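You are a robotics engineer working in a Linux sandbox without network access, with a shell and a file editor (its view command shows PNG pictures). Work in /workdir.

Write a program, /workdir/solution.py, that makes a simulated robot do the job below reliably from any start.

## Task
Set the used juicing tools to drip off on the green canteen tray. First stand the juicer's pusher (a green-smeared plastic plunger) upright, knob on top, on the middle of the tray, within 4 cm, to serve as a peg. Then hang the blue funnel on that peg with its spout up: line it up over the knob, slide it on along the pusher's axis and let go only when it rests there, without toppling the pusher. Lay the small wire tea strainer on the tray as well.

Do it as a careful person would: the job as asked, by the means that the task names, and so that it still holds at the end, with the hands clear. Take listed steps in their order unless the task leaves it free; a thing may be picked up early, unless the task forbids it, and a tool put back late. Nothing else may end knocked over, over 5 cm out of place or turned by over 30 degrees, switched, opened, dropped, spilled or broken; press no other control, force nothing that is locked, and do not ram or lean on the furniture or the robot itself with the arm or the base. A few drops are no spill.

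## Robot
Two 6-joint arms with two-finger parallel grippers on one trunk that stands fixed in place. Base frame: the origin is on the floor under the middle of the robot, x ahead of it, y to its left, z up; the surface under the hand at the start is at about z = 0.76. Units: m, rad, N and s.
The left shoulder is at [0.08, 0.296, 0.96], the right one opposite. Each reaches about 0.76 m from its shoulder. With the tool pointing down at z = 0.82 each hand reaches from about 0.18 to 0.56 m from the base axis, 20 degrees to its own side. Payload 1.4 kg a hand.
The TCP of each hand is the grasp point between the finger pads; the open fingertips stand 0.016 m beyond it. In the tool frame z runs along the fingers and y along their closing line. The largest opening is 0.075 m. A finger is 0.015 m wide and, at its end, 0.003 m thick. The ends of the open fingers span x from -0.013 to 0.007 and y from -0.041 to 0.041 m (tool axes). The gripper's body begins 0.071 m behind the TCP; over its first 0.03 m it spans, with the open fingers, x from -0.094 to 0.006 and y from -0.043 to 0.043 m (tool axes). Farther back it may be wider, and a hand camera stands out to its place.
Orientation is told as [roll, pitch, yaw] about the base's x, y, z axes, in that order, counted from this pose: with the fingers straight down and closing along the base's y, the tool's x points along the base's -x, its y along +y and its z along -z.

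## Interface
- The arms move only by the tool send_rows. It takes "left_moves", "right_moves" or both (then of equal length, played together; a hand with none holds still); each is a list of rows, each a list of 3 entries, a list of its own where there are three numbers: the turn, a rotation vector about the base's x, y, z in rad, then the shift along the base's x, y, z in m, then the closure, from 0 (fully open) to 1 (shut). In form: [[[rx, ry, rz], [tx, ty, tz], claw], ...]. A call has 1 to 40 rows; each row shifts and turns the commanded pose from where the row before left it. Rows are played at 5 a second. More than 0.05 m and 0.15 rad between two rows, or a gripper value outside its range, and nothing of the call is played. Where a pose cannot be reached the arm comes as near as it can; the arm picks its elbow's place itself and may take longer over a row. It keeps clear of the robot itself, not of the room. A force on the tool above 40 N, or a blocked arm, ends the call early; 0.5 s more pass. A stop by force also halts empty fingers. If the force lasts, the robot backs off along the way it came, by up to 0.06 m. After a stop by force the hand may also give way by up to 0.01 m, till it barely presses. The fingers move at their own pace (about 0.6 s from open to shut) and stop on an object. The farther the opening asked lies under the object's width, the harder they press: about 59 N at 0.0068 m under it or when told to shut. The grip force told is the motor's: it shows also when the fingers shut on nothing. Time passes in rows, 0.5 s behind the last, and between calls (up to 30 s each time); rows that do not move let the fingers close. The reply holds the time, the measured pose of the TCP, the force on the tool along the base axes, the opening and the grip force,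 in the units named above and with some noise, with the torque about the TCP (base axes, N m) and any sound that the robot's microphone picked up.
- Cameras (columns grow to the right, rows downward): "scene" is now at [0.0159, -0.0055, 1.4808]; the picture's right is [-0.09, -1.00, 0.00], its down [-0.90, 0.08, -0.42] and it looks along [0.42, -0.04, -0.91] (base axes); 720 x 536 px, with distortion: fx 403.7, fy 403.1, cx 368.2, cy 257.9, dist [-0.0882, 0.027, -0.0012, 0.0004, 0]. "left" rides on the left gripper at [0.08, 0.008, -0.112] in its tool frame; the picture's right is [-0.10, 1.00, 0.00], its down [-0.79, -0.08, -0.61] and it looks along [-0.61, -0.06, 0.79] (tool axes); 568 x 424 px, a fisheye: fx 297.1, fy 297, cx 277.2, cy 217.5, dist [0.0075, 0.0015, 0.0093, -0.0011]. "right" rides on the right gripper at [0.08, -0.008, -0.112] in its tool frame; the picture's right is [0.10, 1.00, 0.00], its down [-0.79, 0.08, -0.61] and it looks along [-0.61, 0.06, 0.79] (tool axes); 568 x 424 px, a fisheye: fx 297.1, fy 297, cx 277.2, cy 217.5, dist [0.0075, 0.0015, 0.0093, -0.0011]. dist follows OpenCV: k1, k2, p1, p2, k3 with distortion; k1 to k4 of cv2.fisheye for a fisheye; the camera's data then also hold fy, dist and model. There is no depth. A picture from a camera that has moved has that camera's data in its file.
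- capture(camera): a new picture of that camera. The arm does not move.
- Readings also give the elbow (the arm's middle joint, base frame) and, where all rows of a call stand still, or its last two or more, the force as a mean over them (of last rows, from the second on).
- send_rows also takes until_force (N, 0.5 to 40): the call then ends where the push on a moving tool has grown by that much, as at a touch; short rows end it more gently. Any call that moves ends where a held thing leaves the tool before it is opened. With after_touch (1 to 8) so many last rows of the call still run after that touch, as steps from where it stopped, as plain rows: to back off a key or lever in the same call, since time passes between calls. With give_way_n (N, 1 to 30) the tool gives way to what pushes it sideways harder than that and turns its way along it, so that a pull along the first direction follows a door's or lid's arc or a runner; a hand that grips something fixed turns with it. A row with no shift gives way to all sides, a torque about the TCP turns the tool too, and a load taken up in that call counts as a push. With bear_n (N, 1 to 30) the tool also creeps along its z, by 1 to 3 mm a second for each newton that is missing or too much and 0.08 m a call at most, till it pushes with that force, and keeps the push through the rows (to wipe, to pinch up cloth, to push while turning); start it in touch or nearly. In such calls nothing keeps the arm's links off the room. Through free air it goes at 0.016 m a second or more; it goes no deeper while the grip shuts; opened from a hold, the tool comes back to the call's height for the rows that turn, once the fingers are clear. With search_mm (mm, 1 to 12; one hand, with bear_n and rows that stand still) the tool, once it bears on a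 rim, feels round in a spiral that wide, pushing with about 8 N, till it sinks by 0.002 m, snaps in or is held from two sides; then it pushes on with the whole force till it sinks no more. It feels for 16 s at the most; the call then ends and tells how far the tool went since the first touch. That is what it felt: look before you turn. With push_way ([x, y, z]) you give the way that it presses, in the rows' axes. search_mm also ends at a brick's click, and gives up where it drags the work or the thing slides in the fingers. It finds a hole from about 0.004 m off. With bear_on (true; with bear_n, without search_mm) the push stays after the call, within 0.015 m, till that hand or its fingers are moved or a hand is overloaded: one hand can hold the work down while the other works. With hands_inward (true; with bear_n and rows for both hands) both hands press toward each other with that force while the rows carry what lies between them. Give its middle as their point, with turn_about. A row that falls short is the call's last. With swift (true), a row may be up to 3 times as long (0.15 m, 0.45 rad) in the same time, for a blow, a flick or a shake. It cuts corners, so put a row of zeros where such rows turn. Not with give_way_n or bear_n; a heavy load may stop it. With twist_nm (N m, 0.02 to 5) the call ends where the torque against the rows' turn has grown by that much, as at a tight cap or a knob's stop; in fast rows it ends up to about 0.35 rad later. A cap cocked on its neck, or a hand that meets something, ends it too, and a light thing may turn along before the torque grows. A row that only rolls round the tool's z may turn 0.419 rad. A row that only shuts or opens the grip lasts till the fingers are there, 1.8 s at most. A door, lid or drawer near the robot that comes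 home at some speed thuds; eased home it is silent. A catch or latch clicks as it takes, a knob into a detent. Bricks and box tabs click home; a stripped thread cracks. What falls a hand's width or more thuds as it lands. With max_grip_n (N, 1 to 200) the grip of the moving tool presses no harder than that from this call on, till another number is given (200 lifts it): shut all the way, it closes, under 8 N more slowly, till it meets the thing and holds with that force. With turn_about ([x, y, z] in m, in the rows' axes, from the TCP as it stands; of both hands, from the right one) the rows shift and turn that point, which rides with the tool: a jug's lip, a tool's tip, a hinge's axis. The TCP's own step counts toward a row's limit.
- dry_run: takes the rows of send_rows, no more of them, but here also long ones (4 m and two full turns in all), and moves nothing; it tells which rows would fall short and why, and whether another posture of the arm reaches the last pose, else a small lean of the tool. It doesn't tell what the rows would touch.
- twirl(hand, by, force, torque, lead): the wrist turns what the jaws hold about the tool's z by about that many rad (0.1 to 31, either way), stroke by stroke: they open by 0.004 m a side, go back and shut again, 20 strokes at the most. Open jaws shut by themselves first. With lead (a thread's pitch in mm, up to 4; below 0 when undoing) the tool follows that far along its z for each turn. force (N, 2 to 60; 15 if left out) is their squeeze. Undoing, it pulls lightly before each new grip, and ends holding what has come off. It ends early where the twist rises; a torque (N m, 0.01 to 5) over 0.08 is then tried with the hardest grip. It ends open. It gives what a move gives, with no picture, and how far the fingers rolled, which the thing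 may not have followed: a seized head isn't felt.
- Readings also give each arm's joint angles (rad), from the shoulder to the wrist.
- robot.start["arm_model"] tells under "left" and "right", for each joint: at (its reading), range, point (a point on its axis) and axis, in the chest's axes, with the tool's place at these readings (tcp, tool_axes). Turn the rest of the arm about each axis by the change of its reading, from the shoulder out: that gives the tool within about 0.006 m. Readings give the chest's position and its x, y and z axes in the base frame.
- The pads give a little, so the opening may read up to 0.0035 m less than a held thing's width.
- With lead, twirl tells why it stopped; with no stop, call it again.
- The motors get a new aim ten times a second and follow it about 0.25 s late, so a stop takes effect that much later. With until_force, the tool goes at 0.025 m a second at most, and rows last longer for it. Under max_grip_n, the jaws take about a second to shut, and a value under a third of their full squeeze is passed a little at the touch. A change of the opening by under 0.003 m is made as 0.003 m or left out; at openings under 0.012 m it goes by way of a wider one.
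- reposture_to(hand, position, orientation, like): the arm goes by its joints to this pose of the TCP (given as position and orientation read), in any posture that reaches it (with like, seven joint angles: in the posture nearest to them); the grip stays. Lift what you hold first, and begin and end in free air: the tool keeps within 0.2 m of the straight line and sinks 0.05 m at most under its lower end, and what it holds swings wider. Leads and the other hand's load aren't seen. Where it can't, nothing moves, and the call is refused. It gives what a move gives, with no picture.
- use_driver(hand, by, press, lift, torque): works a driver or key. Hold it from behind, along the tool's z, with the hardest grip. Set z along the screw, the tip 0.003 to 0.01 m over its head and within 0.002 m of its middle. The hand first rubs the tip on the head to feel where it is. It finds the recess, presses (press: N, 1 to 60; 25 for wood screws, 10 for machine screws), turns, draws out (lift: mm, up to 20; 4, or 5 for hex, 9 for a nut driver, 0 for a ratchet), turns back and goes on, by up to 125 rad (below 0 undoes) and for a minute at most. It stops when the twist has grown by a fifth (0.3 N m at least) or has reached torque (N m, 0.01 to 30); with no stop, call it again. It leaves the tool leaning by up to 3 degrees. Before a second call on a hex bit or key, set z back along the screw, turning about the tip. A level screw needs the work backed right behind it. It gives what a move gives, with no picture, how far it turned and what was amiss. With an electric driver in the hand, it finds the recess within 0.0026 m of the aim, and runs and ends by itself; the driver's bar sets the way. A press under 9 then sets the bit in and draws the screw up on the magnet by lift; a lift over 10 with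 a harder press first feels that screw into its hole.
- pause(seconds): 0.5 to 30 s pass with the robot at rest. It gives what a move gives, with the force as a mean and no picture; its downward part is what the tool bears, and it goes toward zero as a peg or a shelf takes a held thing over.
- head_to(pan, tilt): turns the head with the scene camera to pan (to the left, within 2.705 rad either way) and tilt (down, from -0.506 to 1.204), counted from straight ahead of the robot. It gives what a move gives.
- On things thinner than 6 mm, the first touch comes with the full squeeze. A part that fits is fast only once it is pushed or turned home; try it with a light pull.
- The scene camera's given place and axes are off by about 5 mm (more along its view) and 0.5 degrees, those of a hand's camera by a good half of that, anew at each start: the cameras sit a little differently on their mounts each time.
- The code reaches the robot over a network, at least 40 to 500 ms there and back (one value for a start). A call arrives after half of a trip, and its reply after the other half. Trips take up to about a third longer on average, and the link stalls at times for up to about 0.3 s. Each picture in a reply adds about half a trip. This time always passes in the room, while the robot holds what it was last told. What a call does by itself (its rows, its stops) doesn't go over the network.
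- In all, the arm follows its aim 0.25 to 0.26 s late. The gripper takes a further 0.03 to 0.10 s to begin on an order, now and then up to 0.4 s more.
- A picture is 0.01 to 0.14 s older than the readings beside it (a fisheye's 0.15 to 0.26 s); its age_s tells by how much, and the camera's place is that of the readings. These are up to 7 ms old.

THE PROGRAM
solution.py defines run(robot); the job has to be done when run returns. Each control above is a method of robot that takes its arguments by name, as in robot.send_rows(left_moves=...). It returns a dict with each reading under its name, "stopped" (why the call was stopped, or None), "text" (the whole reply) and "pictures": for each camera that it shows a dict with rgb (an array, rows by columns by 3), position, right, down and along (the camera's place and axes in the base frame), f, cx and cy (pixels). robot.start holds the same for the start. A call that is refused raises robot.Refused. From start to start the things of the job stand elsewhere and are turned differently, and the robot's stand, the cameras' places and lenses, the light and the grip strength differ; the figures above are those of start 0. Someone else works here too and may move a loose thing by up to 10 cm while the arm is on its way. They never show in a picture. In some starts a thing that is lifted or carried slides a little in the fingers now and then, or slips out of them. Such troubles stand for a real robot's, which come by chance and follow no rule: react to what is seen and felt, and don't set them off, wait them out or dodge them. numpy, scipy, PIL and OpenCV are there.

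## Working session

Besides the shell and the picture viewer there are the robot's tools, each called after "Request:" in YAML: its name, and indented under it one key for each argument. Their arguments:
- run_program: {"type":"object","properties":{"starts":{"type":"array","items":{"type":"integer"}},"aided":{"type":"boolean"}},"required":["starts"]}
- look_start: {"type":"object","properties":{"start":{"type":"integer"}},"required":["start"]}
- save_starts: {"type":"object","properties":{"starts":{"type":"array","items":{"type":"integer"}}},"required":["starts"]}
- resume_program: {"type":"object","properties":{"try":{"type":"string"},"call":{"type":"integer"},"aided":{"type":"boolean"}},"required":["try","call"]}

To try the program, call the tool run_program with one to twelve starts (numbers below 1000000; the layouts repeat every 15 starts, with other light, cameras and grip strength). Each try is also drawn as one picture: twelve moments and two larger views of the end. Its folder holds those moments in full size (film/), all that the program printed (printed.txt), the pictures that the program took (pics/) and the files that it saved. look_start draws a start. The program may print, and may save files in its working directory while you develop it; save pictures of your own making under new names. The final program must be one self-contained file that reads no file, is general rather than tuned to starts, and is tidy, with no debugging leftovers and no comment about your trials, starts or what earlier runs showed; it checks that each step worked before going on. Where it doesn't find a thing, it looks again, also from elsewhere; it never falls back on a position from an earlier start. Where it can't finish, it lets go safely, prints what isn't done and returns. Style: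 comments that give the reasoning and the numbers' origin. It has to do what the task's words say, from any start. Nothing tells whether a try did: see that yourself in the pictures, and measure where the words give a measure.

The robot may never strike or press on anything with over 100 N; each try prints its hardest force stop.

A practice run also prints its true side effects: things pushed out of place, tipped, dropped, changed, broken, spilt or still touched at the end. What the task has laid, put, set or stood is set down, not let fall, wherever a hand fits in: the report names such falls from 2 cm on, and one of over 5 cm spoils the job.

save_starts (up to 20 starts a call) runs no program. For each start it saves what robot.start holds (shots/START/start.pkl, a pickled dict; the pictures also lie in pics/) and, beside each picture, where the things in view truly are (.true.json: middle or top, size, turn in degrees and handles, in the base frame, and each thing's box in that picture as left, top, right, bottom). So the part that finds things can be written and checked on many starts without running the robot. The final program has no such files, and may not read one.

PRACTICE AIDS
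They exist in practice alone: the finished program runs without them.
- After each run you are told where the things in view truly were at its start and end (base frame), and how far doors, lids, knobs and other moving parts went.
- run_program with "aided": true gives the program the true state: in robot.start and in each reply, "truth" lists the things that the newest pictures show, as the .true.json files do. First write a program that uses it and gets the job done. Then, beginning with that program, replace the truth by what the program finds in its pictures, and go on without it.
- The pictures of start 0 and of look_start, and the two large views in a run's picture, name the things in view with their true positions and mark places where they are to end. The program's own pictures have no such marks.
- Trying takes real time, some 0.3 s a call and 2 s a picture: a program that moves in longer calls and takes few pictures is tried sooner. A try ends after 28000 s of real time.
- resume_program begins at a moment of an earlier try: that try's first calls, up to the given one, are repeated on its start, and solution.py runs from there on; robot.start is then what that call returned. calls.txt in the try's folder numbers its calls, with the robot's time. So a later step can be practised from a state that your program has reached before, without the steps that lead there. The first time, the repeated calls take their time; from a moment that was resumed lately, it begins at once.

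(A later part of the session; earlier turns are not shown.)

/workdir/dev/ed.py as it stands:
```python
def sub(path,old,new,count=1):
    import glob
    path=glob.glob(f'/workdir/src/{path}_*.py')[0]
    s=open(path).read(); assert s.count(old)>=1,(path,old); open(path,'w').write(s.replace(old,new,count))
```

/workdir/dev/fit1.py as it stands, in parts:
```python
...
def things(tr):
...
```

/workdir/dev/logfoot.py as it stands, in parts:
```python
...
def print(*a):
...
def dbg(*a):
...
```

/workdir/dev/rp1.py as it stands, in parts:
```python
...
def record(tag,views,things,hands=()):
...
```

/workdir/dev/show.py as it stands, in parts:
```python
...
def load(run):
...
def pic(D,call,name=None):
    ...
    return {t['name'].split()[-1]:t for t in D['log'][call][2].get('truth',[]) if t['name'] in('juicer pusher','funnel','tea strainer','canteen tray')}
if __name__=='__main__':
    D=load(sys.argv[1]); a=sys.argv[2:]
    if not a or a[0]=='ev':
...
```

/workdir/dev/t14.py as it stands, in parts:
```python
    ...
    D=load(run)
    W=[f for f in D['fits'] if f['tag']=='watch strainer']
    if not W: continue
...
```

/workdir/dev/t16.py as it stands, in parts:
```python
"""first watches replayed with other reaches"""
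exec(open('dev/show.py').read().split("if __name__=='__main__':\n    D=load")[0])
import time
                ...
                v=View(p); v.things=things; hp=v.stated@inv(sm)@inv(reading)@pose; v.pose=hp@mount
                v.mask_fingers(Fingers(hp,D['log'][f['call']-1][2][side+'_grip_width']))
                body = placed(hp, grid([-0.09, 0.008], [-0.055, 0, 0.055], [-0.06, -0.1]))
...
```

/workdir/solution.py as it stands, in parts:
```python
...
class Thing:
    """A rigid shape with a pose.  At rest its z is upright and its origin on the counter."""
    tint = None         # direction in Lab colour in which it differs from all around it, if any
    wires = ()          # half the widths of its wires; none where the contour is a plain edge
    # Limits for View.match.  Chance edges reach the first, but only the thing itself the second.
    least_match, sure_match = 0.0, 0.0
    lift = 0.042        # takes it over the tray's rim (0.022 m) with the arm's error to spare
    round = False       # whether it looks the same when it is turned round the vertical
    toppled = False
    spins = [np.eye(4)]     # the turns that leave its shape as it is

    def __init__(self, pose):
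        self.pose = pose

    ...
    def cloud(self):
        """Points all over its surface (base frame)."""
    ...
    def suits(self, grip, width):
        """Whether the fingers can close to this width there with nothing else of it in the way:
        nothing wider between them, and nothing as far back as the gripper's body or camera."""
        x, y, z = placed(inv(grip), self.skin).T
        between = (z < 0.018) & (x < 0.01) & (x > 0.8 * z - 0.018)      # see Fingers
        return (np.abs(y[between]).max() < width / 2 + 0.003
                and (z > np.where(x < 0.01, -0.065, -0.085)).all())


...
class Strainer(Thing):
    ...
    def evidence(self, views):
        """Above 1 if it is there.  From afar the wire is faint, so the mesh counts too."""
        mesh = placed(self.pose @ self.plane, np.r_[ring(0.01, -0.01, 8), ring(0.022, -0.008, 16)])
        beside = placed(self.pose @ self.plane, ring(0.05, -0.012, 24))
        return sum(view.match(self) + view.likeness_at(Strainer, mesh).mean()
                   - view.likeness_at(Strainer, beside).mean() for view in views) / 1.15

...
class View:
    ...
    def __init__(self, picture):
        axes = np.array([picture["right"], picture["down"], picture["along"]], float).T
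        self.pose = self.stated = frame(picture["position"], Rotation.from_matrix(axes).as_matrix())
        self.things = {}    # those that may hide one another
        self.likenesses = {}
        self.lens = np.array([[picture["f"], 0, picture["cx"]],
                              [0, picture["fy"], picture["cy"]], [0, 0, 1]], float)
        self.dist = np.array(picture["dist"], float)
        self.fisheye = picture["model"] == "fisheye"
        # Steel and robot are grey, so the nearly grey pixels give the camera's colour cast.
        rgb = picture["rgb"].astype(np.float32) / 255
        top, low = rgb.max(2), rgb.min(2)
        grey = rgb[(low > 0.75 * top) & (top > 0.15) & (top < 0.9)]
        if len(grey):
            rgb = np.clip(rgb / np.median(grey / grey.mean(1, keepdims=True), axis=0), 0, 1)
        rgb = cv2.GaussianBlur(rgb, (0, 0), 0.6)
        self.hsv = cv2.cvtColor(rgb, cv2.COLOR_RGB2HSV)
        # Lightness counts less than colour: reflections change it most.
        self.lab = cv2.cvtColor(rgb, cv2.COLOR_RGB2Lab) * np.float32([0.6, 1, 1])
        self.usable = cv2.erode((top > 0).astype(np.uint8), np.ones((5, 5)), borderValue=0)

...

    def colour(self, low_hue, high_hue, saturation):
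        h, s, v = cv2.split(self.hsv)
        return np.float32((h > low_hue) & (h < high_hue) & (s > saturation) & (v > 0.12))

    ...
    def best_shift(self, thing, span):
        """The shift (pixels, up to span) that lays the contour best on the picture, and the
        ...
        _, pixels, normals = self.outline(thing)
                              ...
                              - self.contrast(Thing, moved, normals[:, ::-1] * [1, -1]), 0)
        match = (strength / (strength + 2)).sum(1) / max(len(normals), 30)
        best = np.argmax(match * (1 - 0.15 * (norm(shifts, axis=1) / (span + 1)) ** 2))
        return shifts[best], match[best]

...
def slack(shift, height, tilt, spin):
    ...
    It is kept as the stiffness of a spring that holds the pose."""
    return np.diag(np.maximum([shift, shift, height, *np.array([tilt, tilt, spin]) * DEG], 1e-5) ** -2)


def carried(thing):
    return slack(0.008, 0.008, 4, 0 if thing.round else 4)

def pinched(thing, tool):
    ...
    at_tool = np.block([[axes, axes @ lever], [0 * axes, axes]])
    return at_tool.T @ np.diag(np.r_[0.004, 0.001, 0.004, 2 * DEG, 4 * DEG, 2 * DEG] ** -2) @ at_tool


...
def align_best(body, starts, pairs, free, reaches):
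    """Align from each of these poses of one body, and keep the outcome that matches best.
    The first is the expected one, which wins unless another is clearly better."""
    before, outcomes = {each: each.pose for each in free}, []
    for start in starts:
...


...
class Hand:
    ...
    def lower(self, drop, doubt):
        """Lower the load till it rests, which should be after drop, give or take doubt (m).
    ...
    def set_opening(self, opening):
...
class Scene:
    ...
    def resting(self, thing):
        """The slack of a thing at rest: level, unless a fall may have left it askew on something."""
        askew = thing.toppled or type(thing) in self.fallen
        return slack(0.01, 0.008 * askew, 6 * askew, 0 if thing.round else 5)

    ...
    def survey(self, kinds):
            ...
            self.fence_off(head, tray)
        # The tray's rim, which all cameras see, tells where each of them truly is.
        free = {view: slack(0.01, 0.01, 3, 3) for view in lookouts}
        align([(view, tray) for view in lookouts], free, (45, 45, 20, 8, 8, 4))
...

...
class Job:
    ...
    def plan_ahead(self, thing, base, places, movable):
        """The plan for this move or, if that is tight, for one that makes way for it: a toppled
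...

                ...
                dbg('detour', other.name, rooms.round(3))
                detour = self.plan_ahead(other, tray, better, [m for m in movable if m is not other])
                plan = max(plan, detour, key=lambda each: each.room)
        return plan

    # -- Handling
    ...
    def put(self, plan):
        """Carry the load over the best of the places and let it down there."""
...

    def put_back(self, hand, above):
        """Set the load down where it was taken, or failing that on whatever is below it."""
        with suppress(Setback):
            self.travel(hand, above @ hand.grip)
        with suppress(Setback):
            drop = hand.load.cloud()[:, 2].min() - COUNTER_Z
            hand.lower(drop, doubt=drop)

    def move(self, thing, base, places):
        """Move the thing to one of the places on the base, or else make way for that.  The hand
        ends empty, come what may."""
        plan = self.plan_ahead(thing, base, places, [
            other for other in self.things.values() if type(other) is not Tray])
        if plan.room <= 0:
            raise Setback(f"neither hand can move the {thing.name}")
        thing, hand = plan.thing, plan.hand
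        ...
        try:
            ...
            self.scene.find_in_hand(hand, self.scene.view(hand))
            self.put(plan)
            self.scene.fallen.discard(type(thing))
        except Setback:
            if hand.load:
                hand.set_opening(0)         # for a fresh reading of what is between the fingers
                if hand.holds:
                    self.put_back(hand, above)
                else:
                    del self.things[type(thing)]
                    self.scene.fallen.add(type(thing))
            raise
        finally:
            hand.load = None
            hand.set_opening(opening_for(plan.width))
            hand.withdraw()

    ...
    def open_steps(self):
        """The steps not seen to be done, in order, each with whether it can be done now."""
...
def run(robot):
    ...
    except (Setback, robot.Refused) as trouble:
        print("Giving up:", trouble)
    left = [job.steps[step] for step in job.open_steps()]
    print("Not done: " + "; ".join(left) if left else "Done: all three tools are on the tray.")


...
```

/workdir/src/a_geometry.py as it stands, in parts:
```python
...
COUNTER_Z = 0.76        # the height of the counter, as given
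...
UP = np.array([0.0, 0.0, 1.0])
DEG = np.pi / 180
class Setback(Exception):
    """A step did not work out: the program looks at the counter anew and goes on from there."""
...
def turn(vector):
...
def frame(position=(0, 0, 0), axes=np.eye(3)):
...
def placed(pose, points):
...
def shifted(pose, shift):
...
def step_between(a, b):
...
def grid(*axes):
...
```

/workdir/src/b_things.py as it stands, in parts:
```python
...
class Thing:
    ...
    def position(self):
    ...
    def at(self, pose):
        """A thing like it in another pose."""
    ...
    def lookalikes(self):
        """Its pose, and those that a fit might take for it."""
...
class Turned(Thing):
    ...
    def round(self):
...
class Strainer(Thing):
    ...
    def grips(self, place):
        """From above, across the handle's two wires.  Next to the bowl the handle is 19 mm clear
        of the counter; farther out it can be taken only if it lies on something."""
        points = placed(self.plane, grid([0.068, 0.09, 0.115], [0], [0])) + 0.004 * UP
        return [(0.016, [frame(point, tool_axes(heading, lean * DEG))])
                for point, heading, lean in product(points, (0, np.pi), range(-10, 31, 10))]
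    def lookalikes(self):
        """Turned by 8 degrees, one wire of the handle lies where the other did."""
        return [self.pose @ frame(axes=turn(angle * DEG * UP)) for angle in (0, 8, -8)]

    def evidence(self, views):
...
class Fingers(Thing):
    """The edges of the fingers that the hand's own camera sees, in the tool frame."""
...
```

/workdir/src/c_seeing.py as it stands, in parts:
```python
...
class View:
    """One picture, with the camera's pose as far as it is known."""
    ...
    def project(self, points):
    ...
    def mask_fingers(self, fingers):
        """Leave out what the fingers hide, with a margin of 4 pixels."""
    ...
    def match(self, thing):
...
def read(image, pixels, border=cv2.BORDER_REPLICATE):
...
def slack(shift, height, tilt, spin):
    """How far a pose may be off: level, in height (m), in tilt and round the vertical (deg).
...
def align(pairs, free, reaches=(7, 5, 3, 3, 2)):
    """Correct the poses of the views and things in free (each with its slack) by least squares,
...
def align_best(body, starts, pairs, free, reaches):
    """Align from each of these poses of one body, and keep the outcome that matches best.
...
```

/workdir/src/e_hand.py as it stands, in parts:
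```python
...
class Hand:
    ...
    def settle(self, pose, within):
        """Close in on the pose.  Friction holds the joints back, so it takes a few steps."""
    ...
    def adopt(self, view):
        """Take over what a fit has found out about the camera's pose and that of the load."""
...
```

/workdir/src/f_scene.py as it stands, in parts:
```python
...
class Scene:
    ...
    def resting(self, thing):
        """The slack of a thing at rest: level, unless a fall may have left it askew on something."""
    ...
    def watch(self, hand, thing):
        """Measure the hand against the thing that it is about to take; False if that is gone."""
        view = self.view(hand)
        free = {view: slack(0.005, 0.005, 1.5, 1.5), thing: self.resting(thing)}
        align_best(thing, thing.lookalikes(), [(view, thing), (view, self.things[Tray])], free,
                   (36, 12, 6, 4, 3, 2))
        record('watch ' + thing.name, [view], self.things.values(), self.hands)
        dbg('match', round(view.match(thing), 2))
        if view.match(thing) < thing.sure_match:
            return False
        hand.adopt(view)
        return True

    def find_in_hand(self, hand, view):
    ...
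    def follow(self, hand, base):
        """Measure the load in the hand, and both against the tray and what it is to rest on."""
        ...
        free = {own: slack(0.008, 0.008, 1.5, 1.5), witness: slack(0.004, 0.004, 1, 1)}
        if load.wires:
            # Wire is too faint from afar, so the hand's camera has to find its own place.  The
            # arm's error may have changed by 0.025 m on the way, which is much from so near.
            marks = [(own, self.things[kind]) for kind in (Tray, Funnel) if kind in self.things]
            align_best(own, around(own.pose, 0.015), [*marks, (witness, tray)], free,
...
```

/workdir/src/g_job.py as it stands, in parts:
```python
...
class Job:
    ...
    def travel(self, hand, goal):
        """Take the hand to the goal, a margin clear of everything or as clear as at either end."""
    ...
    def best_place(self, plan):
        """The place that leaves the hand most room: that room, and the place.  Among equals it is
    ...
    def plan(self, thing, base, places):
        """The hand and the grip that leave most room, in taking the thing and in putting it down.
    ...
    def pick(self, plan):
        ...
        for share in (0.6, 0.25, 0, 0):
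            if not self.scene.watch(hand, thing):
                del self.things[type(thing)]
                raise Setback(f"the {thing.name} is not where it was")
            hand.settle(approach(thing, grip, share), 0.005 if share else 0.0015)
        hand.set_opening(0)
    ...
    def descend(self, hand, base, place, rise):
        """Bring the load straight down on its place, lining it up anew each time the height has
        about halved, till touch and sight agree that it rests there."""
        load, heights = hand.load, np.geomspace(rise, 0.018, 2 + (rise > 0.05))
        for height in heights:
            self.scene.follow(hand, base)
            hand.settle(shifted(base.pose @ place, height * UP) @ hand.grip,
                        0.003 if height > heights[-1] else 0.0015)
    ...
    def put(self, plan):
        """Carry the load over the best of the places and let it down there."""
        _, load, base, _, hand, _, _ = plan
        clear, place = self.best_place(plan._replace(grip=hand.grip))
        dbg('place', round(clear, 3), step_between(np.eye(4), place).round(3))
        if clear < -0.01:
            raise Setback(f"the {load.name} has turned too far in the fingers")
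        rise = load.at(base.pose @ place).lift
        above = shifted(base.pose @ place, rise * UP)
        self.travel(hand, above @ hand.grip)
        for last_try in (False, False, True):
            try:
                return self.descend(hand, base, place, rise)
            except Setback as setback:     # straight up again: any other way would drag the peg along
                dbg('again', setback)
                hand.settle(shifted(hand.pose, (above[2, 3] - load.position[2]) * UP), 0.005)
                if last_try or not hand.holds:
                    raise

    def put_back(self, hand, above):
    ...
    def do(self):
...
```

```bash
cd /workdir && cp -r src /tmp/src_v4 && python3 - <<'EOF'
exec(open('/workdir/dev/ed.py').read())
sub('f','''        """Measure the hand against the thing that it is about to take; False if that is gone."""
        view = self.view(hand)
        free = {view: slack(0.005, 0.005, 1.5, 1.5), thing: self.resting(thing)}
        align_best(thing, thing.lookalikes(), [(view, thing), (view, self.things[Tray])], free,
                   (36, 12, 6, 4, 3, 2))
        record('watch ' + thing.name, [view], self.things.values(), self.hands)
        dbg('match', round(view.match(thing), 2))
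        if view.match(thing) < thing.sure_match:
            return False
        hand.adopt(view)
        return True
''','''        """Measure the hand against the thing that it is about to take, if that is still there."""
        view, expected = self.view(hand), thing.position
        free = {view: slack(0.005, 0.005, 1.5, 1.5), thing: self.resting(thing)}
        # The arm's error may have changed by 0.03 m on the way, some 70 pixels from here.  Wire
        # is taken from farther off, and is too faint to be told from chance edges over that span.
        align_best(thing, thing.lookalikes(), [(view, thing), (view, self.things[Tray])], free,
                   (36 if thing.wires else 72, 12, 6, 4, 3, 2))
        record('watch ' + thing.name, [view], self.things.values(), self.hands)
        dbg('match', round(view.match(thing), 2), 'shift', round(norm(thing.position - expected), 3))
        if view.match(thing) < thing.sure_match:
            del self.things[type(thing)]
            raise Setback(f"the {thing.name} is not where it was")
        if norm(thing.position - expected) > 0.03:      # the plan's room no longer holds
            raise Setback(f"the {thing.name} lies differently")
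        hand.adopt(view)
''')
sub('g','''            if not self.scene.watch(hand, thing):
                del self.things[type(thing)]
                raise Setback(f"the {thing.name} is not where it was")
''','''            self.scene.watch(hand, thing)
''')
sub('b','''        """Turned by 8 degrees, one wire of the handle lies where the other did."""
        return [self.pose @ frame(axes=turn(angle * DEG * UP)) for angle in (0, 8, -8)]
''','''        """Turned by 8 degrees, one wire of the handle lies where the other did; turned end for
        end, both do."""
        return [self.pose @ frame([shift, 0, 0], turn(angle * DEG * UP))
                for shift, angle in [(0, 0), (0, 8), (0, -8), (0.165, 180)]]
''')
sub('b','''        of the counter; farther out it can be taken only if it lies on something."""
        points = placed(self.plane, grid([0.068, 0.09, 0.115], [0], [0])) + 0.004 * UP
''','''        of the counter; farther out it can be taken only if something raises it as much."""
        near, *far = placed(self.plane, grid([0.068, 0.09, 0.115], [0], [0])) + 0.004 * UP
        points = [near, *(point for point in far if placed(self.pose, point)[2] > COUNTER_Z + 0.026)]
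''')
sub('f','''        if load.wires:
            # Wire is too faint from afar, so the hand's camera has to find its own place.  The
            # arm's error may have changed by 0.025 m on the way, which is much from so near.
''','''        if load.wires or load.toppled:
            # From afar wire is too faint and what lies under the hand is hidden, so the hand's
            # camera has to find its own place.  The arm's error may have changed by 0.025 m on
            # the way, which is much from so near.
''')
sub('g','''        load, heights = hand.load, np.geomspace(rise, 0.018, 2 + (rise > 0.05))
        for height in heights:
            self.scene.follow(hand, base)
''','''        load, grip, heights = hand.load, hand.grip, np.geomspace(rise, 0.018, 2 + (rise > 0.05))
        for height in heights:
            self.scene.follow(hand, base)
            if norm(step_between(grip, hand.grip)[3:]) > 10 * DEG:      # too much to turn blindly
                raise Setback(f"the {load.name} has swung in the fingers")
''')
sub('g','''        _, load, base, _, hand, _, _ = plan
        clear, place = self.best_place(plan._replace(grip=hand.grip))
        dbg('place', round(clear, 3), step_between(np.eye(4), place).round(3))
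        if clear < -0.01:
            raise Setback(f"the {load.name} has turned too far in the fingers")
        rise = load.at(base.pose @ place).lift
        above = shifted(base.pose @ place, rise * UP)
        self.travel(hand, above @ hand.grip)
        for last_try in (False, False, True):
            try:
                return self.descend(hand, base, place, rise)
            except Setback as setback:     # straight up again: any other way would drag the peg along
                dbg('again', setback)
                hand.settle(shifted(hand.pose, (above[2, 3] - load.position[2]) * UP), 0.005)
                if last_try or not hand.holds:
                    raise
''','''        _, load, base, _, hand, _, _ = plan
        for last_try in (False, False, True):
            clear, place = self.best_place(plan._replace(grip=hand.grip))
            dbg('place', round(clear, 3), step_between(np.eye(4), place).round(3))
            if clear < -0.01:
                raise Setback(f"the {load.name} has turned too far in the fingers")
            rise = load.at(base.pose @ place).lift
            above = shifted(base.pose @ place, rise * UP)
            self.travel(hand, above @ hand.grip)
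            try:
                return self.descend(hand, base, place, rise)
            except Setback:     # straight up again: any other way would drag the peg along
                dbg('again', __import__('sys').exc_info()[1])
                hand.settle(shifted(hand.pose, (above[2, 3] - load.position[2]) * UP), 0.005)
                if last_try or not hand.holds:
                    raise
''')
EOF
grep -n "def best_place" -A14 src/g_job.py | head -20
```

```text
95:    def best_place(self, plan):
96-        """The place that leaves the hand most room: that room, and the place.  Among equals it is
97-        the one that takes the least turning."""
98-        _, thing, base, places, hand, grip, width = plan
99-        room, poses = self.scene.room(hand, thing, base), base.pose @ places @ grip
100-        clear = np.min([hand.clearance(frame(up * UP) @ poses, opening_for(width), room)
101-                        for up in (0, thing.at(base.pose @ places[0]).lift)], axis=0)
102-        turning = Rotation.from_matrix(poses[:, :3, :3] @ (thing.pose @ grip)[:3, :3].T)
103-        best = np.argmax(np.minimum(clear, 0.03) + 0.05 * np.minimum(clear, 0.06)
104-                         - 0.001 * turning.magnitude())
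105-        return clear[best], places[best]
106-
107-    def plan(self, thing, base, places):
108-        """The hand and the grip that leave most room, in taking the thing and in putting it down.
109-
```

```bash
cd /workdir && cat > dev/t17.py <<'EOF'
"""all strainer watches: match of the right pose against the end-for-end one"""
exec(open('dev/show.py').read().split("if __name__=='__main__':\n    D=load")[0])
KIND={k.name:k for k in (Tray,Pusher,Funnel,Strainer)}
for run in sorted(g for a in sys.argv[1:] for g in glob.glob(a)):
    D=load(run); line=[]
    for i,f in enumerate(D['fits']):
        if f['tag']=='survey': last=f; line.append('|')
        if f['tag']=='watch strainer':
            side,p=pic(D,f['call']); k=1+(side=='right')
            pose,reading,_=last['hands'][side]; mount=inv(pose)@last['views'][k]['pose']
            out=[]
            for j in (0,3):
                things={KIND[m]:KIND[m](q.copy()) for m,q in f['things'].items()}
                v=View(p); v.things=things; v.pose=f['views'][0]['pose'].copy(); hp=v.pose@inv(mount)
                v.mask_fingers(Fingers(hp,D['log'][f['call']-1][2][side+'_grip_width']))
                body = placed(hp, grid([-0.09, 0.008], [-0.055, 0, 0.055], [-0.06, -0.1]))
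                cv2.fillConvexPoly(v.usable, cv2.convexHull(v.project(body).astype(np.int32)), 0)
                t=things[Strainer]; t.pose=t.lookalikes()[j]
                align([(v,t),(v,things[Tray])],{v:slack(.005,.005,1.5,1.5),t:slack(.01,0,0,5)},(36,12,6,4,3,2))
                out.append(v.match(t))
            line.append(f'{out[0]:.2f}/{out[1]:.2f}'+'<<'*bool(out[1]>out[0]-.02))
    print(run[5:],' '.join(line).replace('| | ','').replace('| |','|'),flush=True)
EOF
(python3 dev/t17.py 'runs/009*' > /tmp/a1.txt 2>&1 &) ; python3 dev/t17.py 'runs/010*' 'runs/008_start3*' > /tmp/a2.txt 2>&1; sleep 5; cat /tmp/a1.txt /tmp/a2.txt
```

```text
009_start28 0.63/0.46 0.69/0.55 0.66/0.43 0.61/0.47 |
009_start37 | 0.49/0.13 0.52/0.12 0.55/0.11 0.46/0.12 |
009_start39 | 0.59/0.17 0.62/0.24 0.61/0.29 0.65/0.30 |
009_start40 | 0.57/0.29 0.57/0.32 0.57/0.37 | 0.55/0.28 0.60/0.30 0.63/0.33 | 0.54/0.27 0.59/0.32 0.63/0.39 | 0.57/0.28 0.62/0.32 0.61/0.37 | 0.50/0.23 0.54/0.34 0.53/0.33 |
009_start41 | 0.67/0.41 0.69/0.45 0.62/0.49 0.64/0.50 |
009_start42 | 0.58/0.48 0.58/0.48 0.55/0.36 0.54/0.38 |
009_start43 | 0.65/0.47 0.68/0.53 0.68/0.45 0.66/0.46 |
009_start44 | 0.39/0.58<< 0.54/0.27 0.59/0.29 0.54/0.41 0.64/0.52 |
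009_start45 | 0.63/0.18 0.64/0.28 0.62/0.29 0.61/0.37 |
009_start46 0.65/0.37 0.68/0.37 0.71/0.44 0.65/0.56 | 0.65/0.38 0.73/0.42 0.70/0.46 0.63/0.48 | 0.13/0.16<< |
009_start47 0.55/0.13 0.62/0.18 0.66/0.16 0.57/0.13 |
009_start48 | 0.63/0.49 0.65/0.56 0.62/0.46 0.64/0.47 |
008_start30 | 0.37/0.24 | 0.53/0.25 0.49/0.22 0.66/0.34 0.61/0.42 |
008_start31 | 0.60/0.29 0.65/0.39 0.60/0.45 0.60/0.54 |
008_start32 | 0.10/0.05 | 0.50/0.21 0.33/0.20 | 0.71/0.16 0.65/0.28 0.66/0.28 0.59/0.21 |
008_start33 | 0.67/0.52 0.66/0.51 0.60/0.46 0.66/0.50 |
008_start34 | 0.60/0.25 0.59/0.31 0.58/0.25 0.59/0.35 |
008_start35 | 0.21/0.39<< | 0.52/0.39 0.70/0.41 0.75/0.43 0.73/0.44 |
008_start36 | 0.67/0.22 0.53/0.18 0.64/0.32 0.63/0.32 |
008_start37 | 0.65/0.42 0.71/0.52 0.72/0.48 0.68/0.46 | 0.69/0.53 0.69/0.52 0.76/0.49 0.73/0.45 |
008_start38 | 0.71/0.46 0.70/0.47 0.77/0.49 0.68/0.46 |
010_start49 0.69/0.28 0.59/0.25 0.60/0.31 0.53/0.30 | 0.73/0.31 0.75/0.33 0.73/0.34 0.74/0.40 | 0.76/0.27 0.75/0.27 0.73/0.28 0.77/0.34 | 0.67/0.32 0.75/0.29 0.71/0.30 0.72/0.38 |
010_start50 | 0.58/0.21 0.68/0.25 0.66/0.33 0.55/0.24 | 0.03/0.02<< | 0.58/0.18 0.55/0.18 0.51/0.15 0.51/0.21 |
010_start51 0.58/0.22 0.58/0.20 0.54/0.22 0.50/0.14 | 0.47/0.17 0.48/0.14 0.54/0.22 0.57/0.19 |
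010_start52 0.02/0.02<< | 0.50/0.13 0.50/0.14 0.43/0.13 0.44/0.10 | 0.50/0.17 0.45/0.17 0.60/0.19 0.55/0.17 | 0.53/0.13 0.52/0.17 0.43/0.14 0.43/0.15 |
010_start53 | 0.74/0.25 0.68/0.19 0.55/0.14 0.51/0.19 | 0.23/0.18 | 0.56/0.19 0.52/0.18 0.60/0.17 0.57/0.22 |
010_start54 0.59/0.19 0.60/0.27 0.59/0.25 0.62/0.33 | 0.67/0.48 0.62/0.48 0.63/0.49 0.68/0.52 |
```

```bash
cd /workdir && python3 - <<'EOF'
exec(open('/workdir/dev/ed.py').read())
# ---- things
sub('b','''    # Limits for View.match.  Chance edges reach the first, but only the thing itself the second.
''','''    # Limits for View.match.  Below the first a picture tells nothing about the thing; the second
    # lies between what chance edges give and what the thing's own contour does.
''')
sub('b','''        x, y, z = placed(inv(grip), self.skin).T
        between = (z < 0.018) & (x < 0.01) & (x > 0.8 * z - 0.018)      # see Fingers
        return (np.abs(y[between]).max() < width / 2 + 0.003
''','''        x, y, z = placed(inv(grip), self.skin).T
        between = (z < 0.018) & (x < 0.01) & (x > 0.8 * z - 0.018)      # the wedge of a finger
        # The body begins 0.071 m behind the TCP, and the camera on its +x side at about 0.09 m.
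        return (np.abs(y[between]).max() < width / 2 + 0.003
''')
sub('b','''        points = [near, *(point for point in far if placed(self.pose, point)[2] > COUNTER_Z + 0.026)]
''','''        points = [near] + [p for p in far if placed(self.pose, p)[2] > COUNTER_Z + 0.026]
''')
sub('b','''        """Above 1 if it is there.  From afar the wire is faint, so the mesh counts too."""
''','''        """Above 1 if it is there.  From afar the wire is faint, so the mesh counts too.  Summed
        over three pictures, the glitter of other things comes to about 1.15 at most."""
''')
# ---- seeing
sub('c','''        self.pose = self.stated = frame(picture["position"], Rotation.from_matrix(axes).as_matrix())
''','''        axes = Rotation.from_matrix(axes).as_matrix()       # the figures come rounded
        self.pose = self.stated = frame(picture["position"], axes)
''')
sub('c','''    def colour(self, low_hue, high_hue, saturation):
''','''    def colour(self, low_hue, high_hue, saturation):
        """Where the hue (degrees) is in this range, and the picture is bright enough to tell."""
''')
sub('c','''        match = (strength / (strength + 2)).sum(1) / max(len(normals), 30)
        best =''','''        # A contrast of 2, a little above the grain, counts half; under 30 points prove little.
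        match = (strength / (strength + 2)).sum(1) / max(len(normals), 30)
        best =''')
sub('c','''    return np.diag(np.maximum([shift, shift, height, *np.array([tilt, tilt, spin]) * DEG], 1e-5) ** -2)


def carried(thing):
''','''    spread = np.r_[shift, shift, height, np.array([tilt, tilt, spin]) * DEG]
    return np.diag(np.maximum(spread, 1e-5) ** -2)


def carried(thing):
    """The slack of a thing in the hand: that of the arm's readings, as given."""
''')
sub('c','''    return at_tool.T @ np.diag(np.r_[0.004, 0.001, 0.004, 2 * DEG, 4 * DEG, 2 * DEG] ** -2) @ at_tool
''','''    spread = np.r_[0.004, 0.001, 0.004, 2 * DEG, 4 * DEG, 2 * DEG]
    return at_tool.T @ np.diag(spread ** -2) @ at_tool
''')
sub('c','''    The first is the expected one, which wins unless another is clearly better."""
''','''    The first is the expected one, which wins unless another is better by more than the grain
    of a picture accounts for (0.04)."""
''')
# ---- scene
sub('f','''        """The slack of a thing at rest: level, unless a fall may have left it askew on something."""
''','''        """The slack of a thing at rest: level, unless a fall may have left it askew."""
''')
sub('f','''        # The tray's rim, which all cameras see, tells where each of them truly is.
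''','''        # The tray's rim, which all cameras see, tells where each of them truly is.  Their slack
        # is as given: some degrees on the arms, 5 mm and half a degree on the head.
''')
# ---- job
sub('g','''                detour = self.plan_ahead(other, tray, better, [m for m in movable if m is not other])
                plan = max(plan, detour, key=lambda each: each.room)
''','''                detour = self.plan_ahead(other, tray, better,
                                         [each for each in movable if each is not other])
                plan = max(plan, detour, key=lambda each: each.room)
''')
sub('g','''    def put_back(self, hand, above):
        """Set the load down where it was taken, or failing that on whatever is below it."""
        with suppress(Setback):
            self.travel(hand, above @ hand.grip)
        with suppress(Setback):
            drop = hand.load.cloud()[:, 2].min() - COUNTER_Z
            hand.lower(drop, doubt=drop)
''','''    def put_back(self, hand, above):
        """Set the load down where it was taken, or failing that on whatever is below it.  If it
        has slipped out, it has to be sought anew."""
        with suppress(Setback):
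            hand.set_opening(0)         # for a fresh reading of what is between the fingers
            if hand.holds:
                self.travel(hand, above @ hand.grip)
        with suppress(Setback):
            if hand.holds:
                drop = hand.load.cloud()[:, 2].min() - COUNTER_Z
                hand.lower(drop, doubt=drop)
        if not hand.holds:
            del self.things[type(hand.load)]
            self.scene.fallen.add(type(hand.load))
''')
sub('g','''            self.put(plan)
            self.scene.fallen.discard(type(thing))
        except Setback:
            if hand.load:
                hand.set_opening(0)         # for a fresh reading of what is between the fingers
                if hand.holds:
                    self.put_back(hand, above)
                else:
                    del self.things[type(thing)]
                    self.scene.fallen.add(type(thing))
            raise
        finally:
            hand.load = None
''','''            self.put(plan)
            hand.load = None
            self.scene.fallen.discard(type(thing))
        finally:
            if hand.load:
                self.put_back(hand, above)
            hand.load = None
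''')
sub('g','''        print("Giving up:", trouble)
    left = [job.steps[step] for step in job.open_steps()]
    print("Not done: " + "; ".join(left) if left else "Done: all three tools are on the tray.")''','''        print("Giving up:", trouble)
    finally:
        left = [job.steps[step] for step in job.open_steps()]
        print("Not done: " + "; ".join(left) if left else "Done: all three tools are on the tray.")''')
EOF
cat > dev/build.py <<'EOF'
import sys,glob,re
parts=sorted(glob.glob('src/[a-z]_*.py'))
s=''.join(open(p).read() for p in parts)
if len(sys.argv)>1:
    for f in sys.argv[1:]: s+='\n\n'+open(f).read()
else:
    s=''.join(l for l in s.splitlines(True) if not re.match(r'\s*(dbg|record)\(',l))
    for i,l in enumerate(s.splitlines(),1):
        if len(l)>100: print('long',i,l)
open('solution.py','w').write(s); print(len(s.splitlines()),'lines')
EOF
python3 dev/build.py; python3 -m pyflakes solution.py 2>&1 | head; python3 -c "import ast;ast.parse(open('/workdir/solution.py').read())"; grep -n "dbg\|record" solution.py; tail -c 300 solution.py
```

```text
1459 lines
python3.13: No module named pyflakes
 = Job(robot)
    try:
        job.do()
    except (Setback, robot.Refused) as trouble:
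        print("Giving up:", trouble)
    finally:
        left = [job.steps[step] for step in job.open_steps()]
        print("Not done: " + "; ".join(left) if left else "Done: all three tools are on the tray.")
```

```bash
cd /workdir && python3 dev/build.py dev/logfoot.py dev/slip.py
```

```text
1555 lines
```

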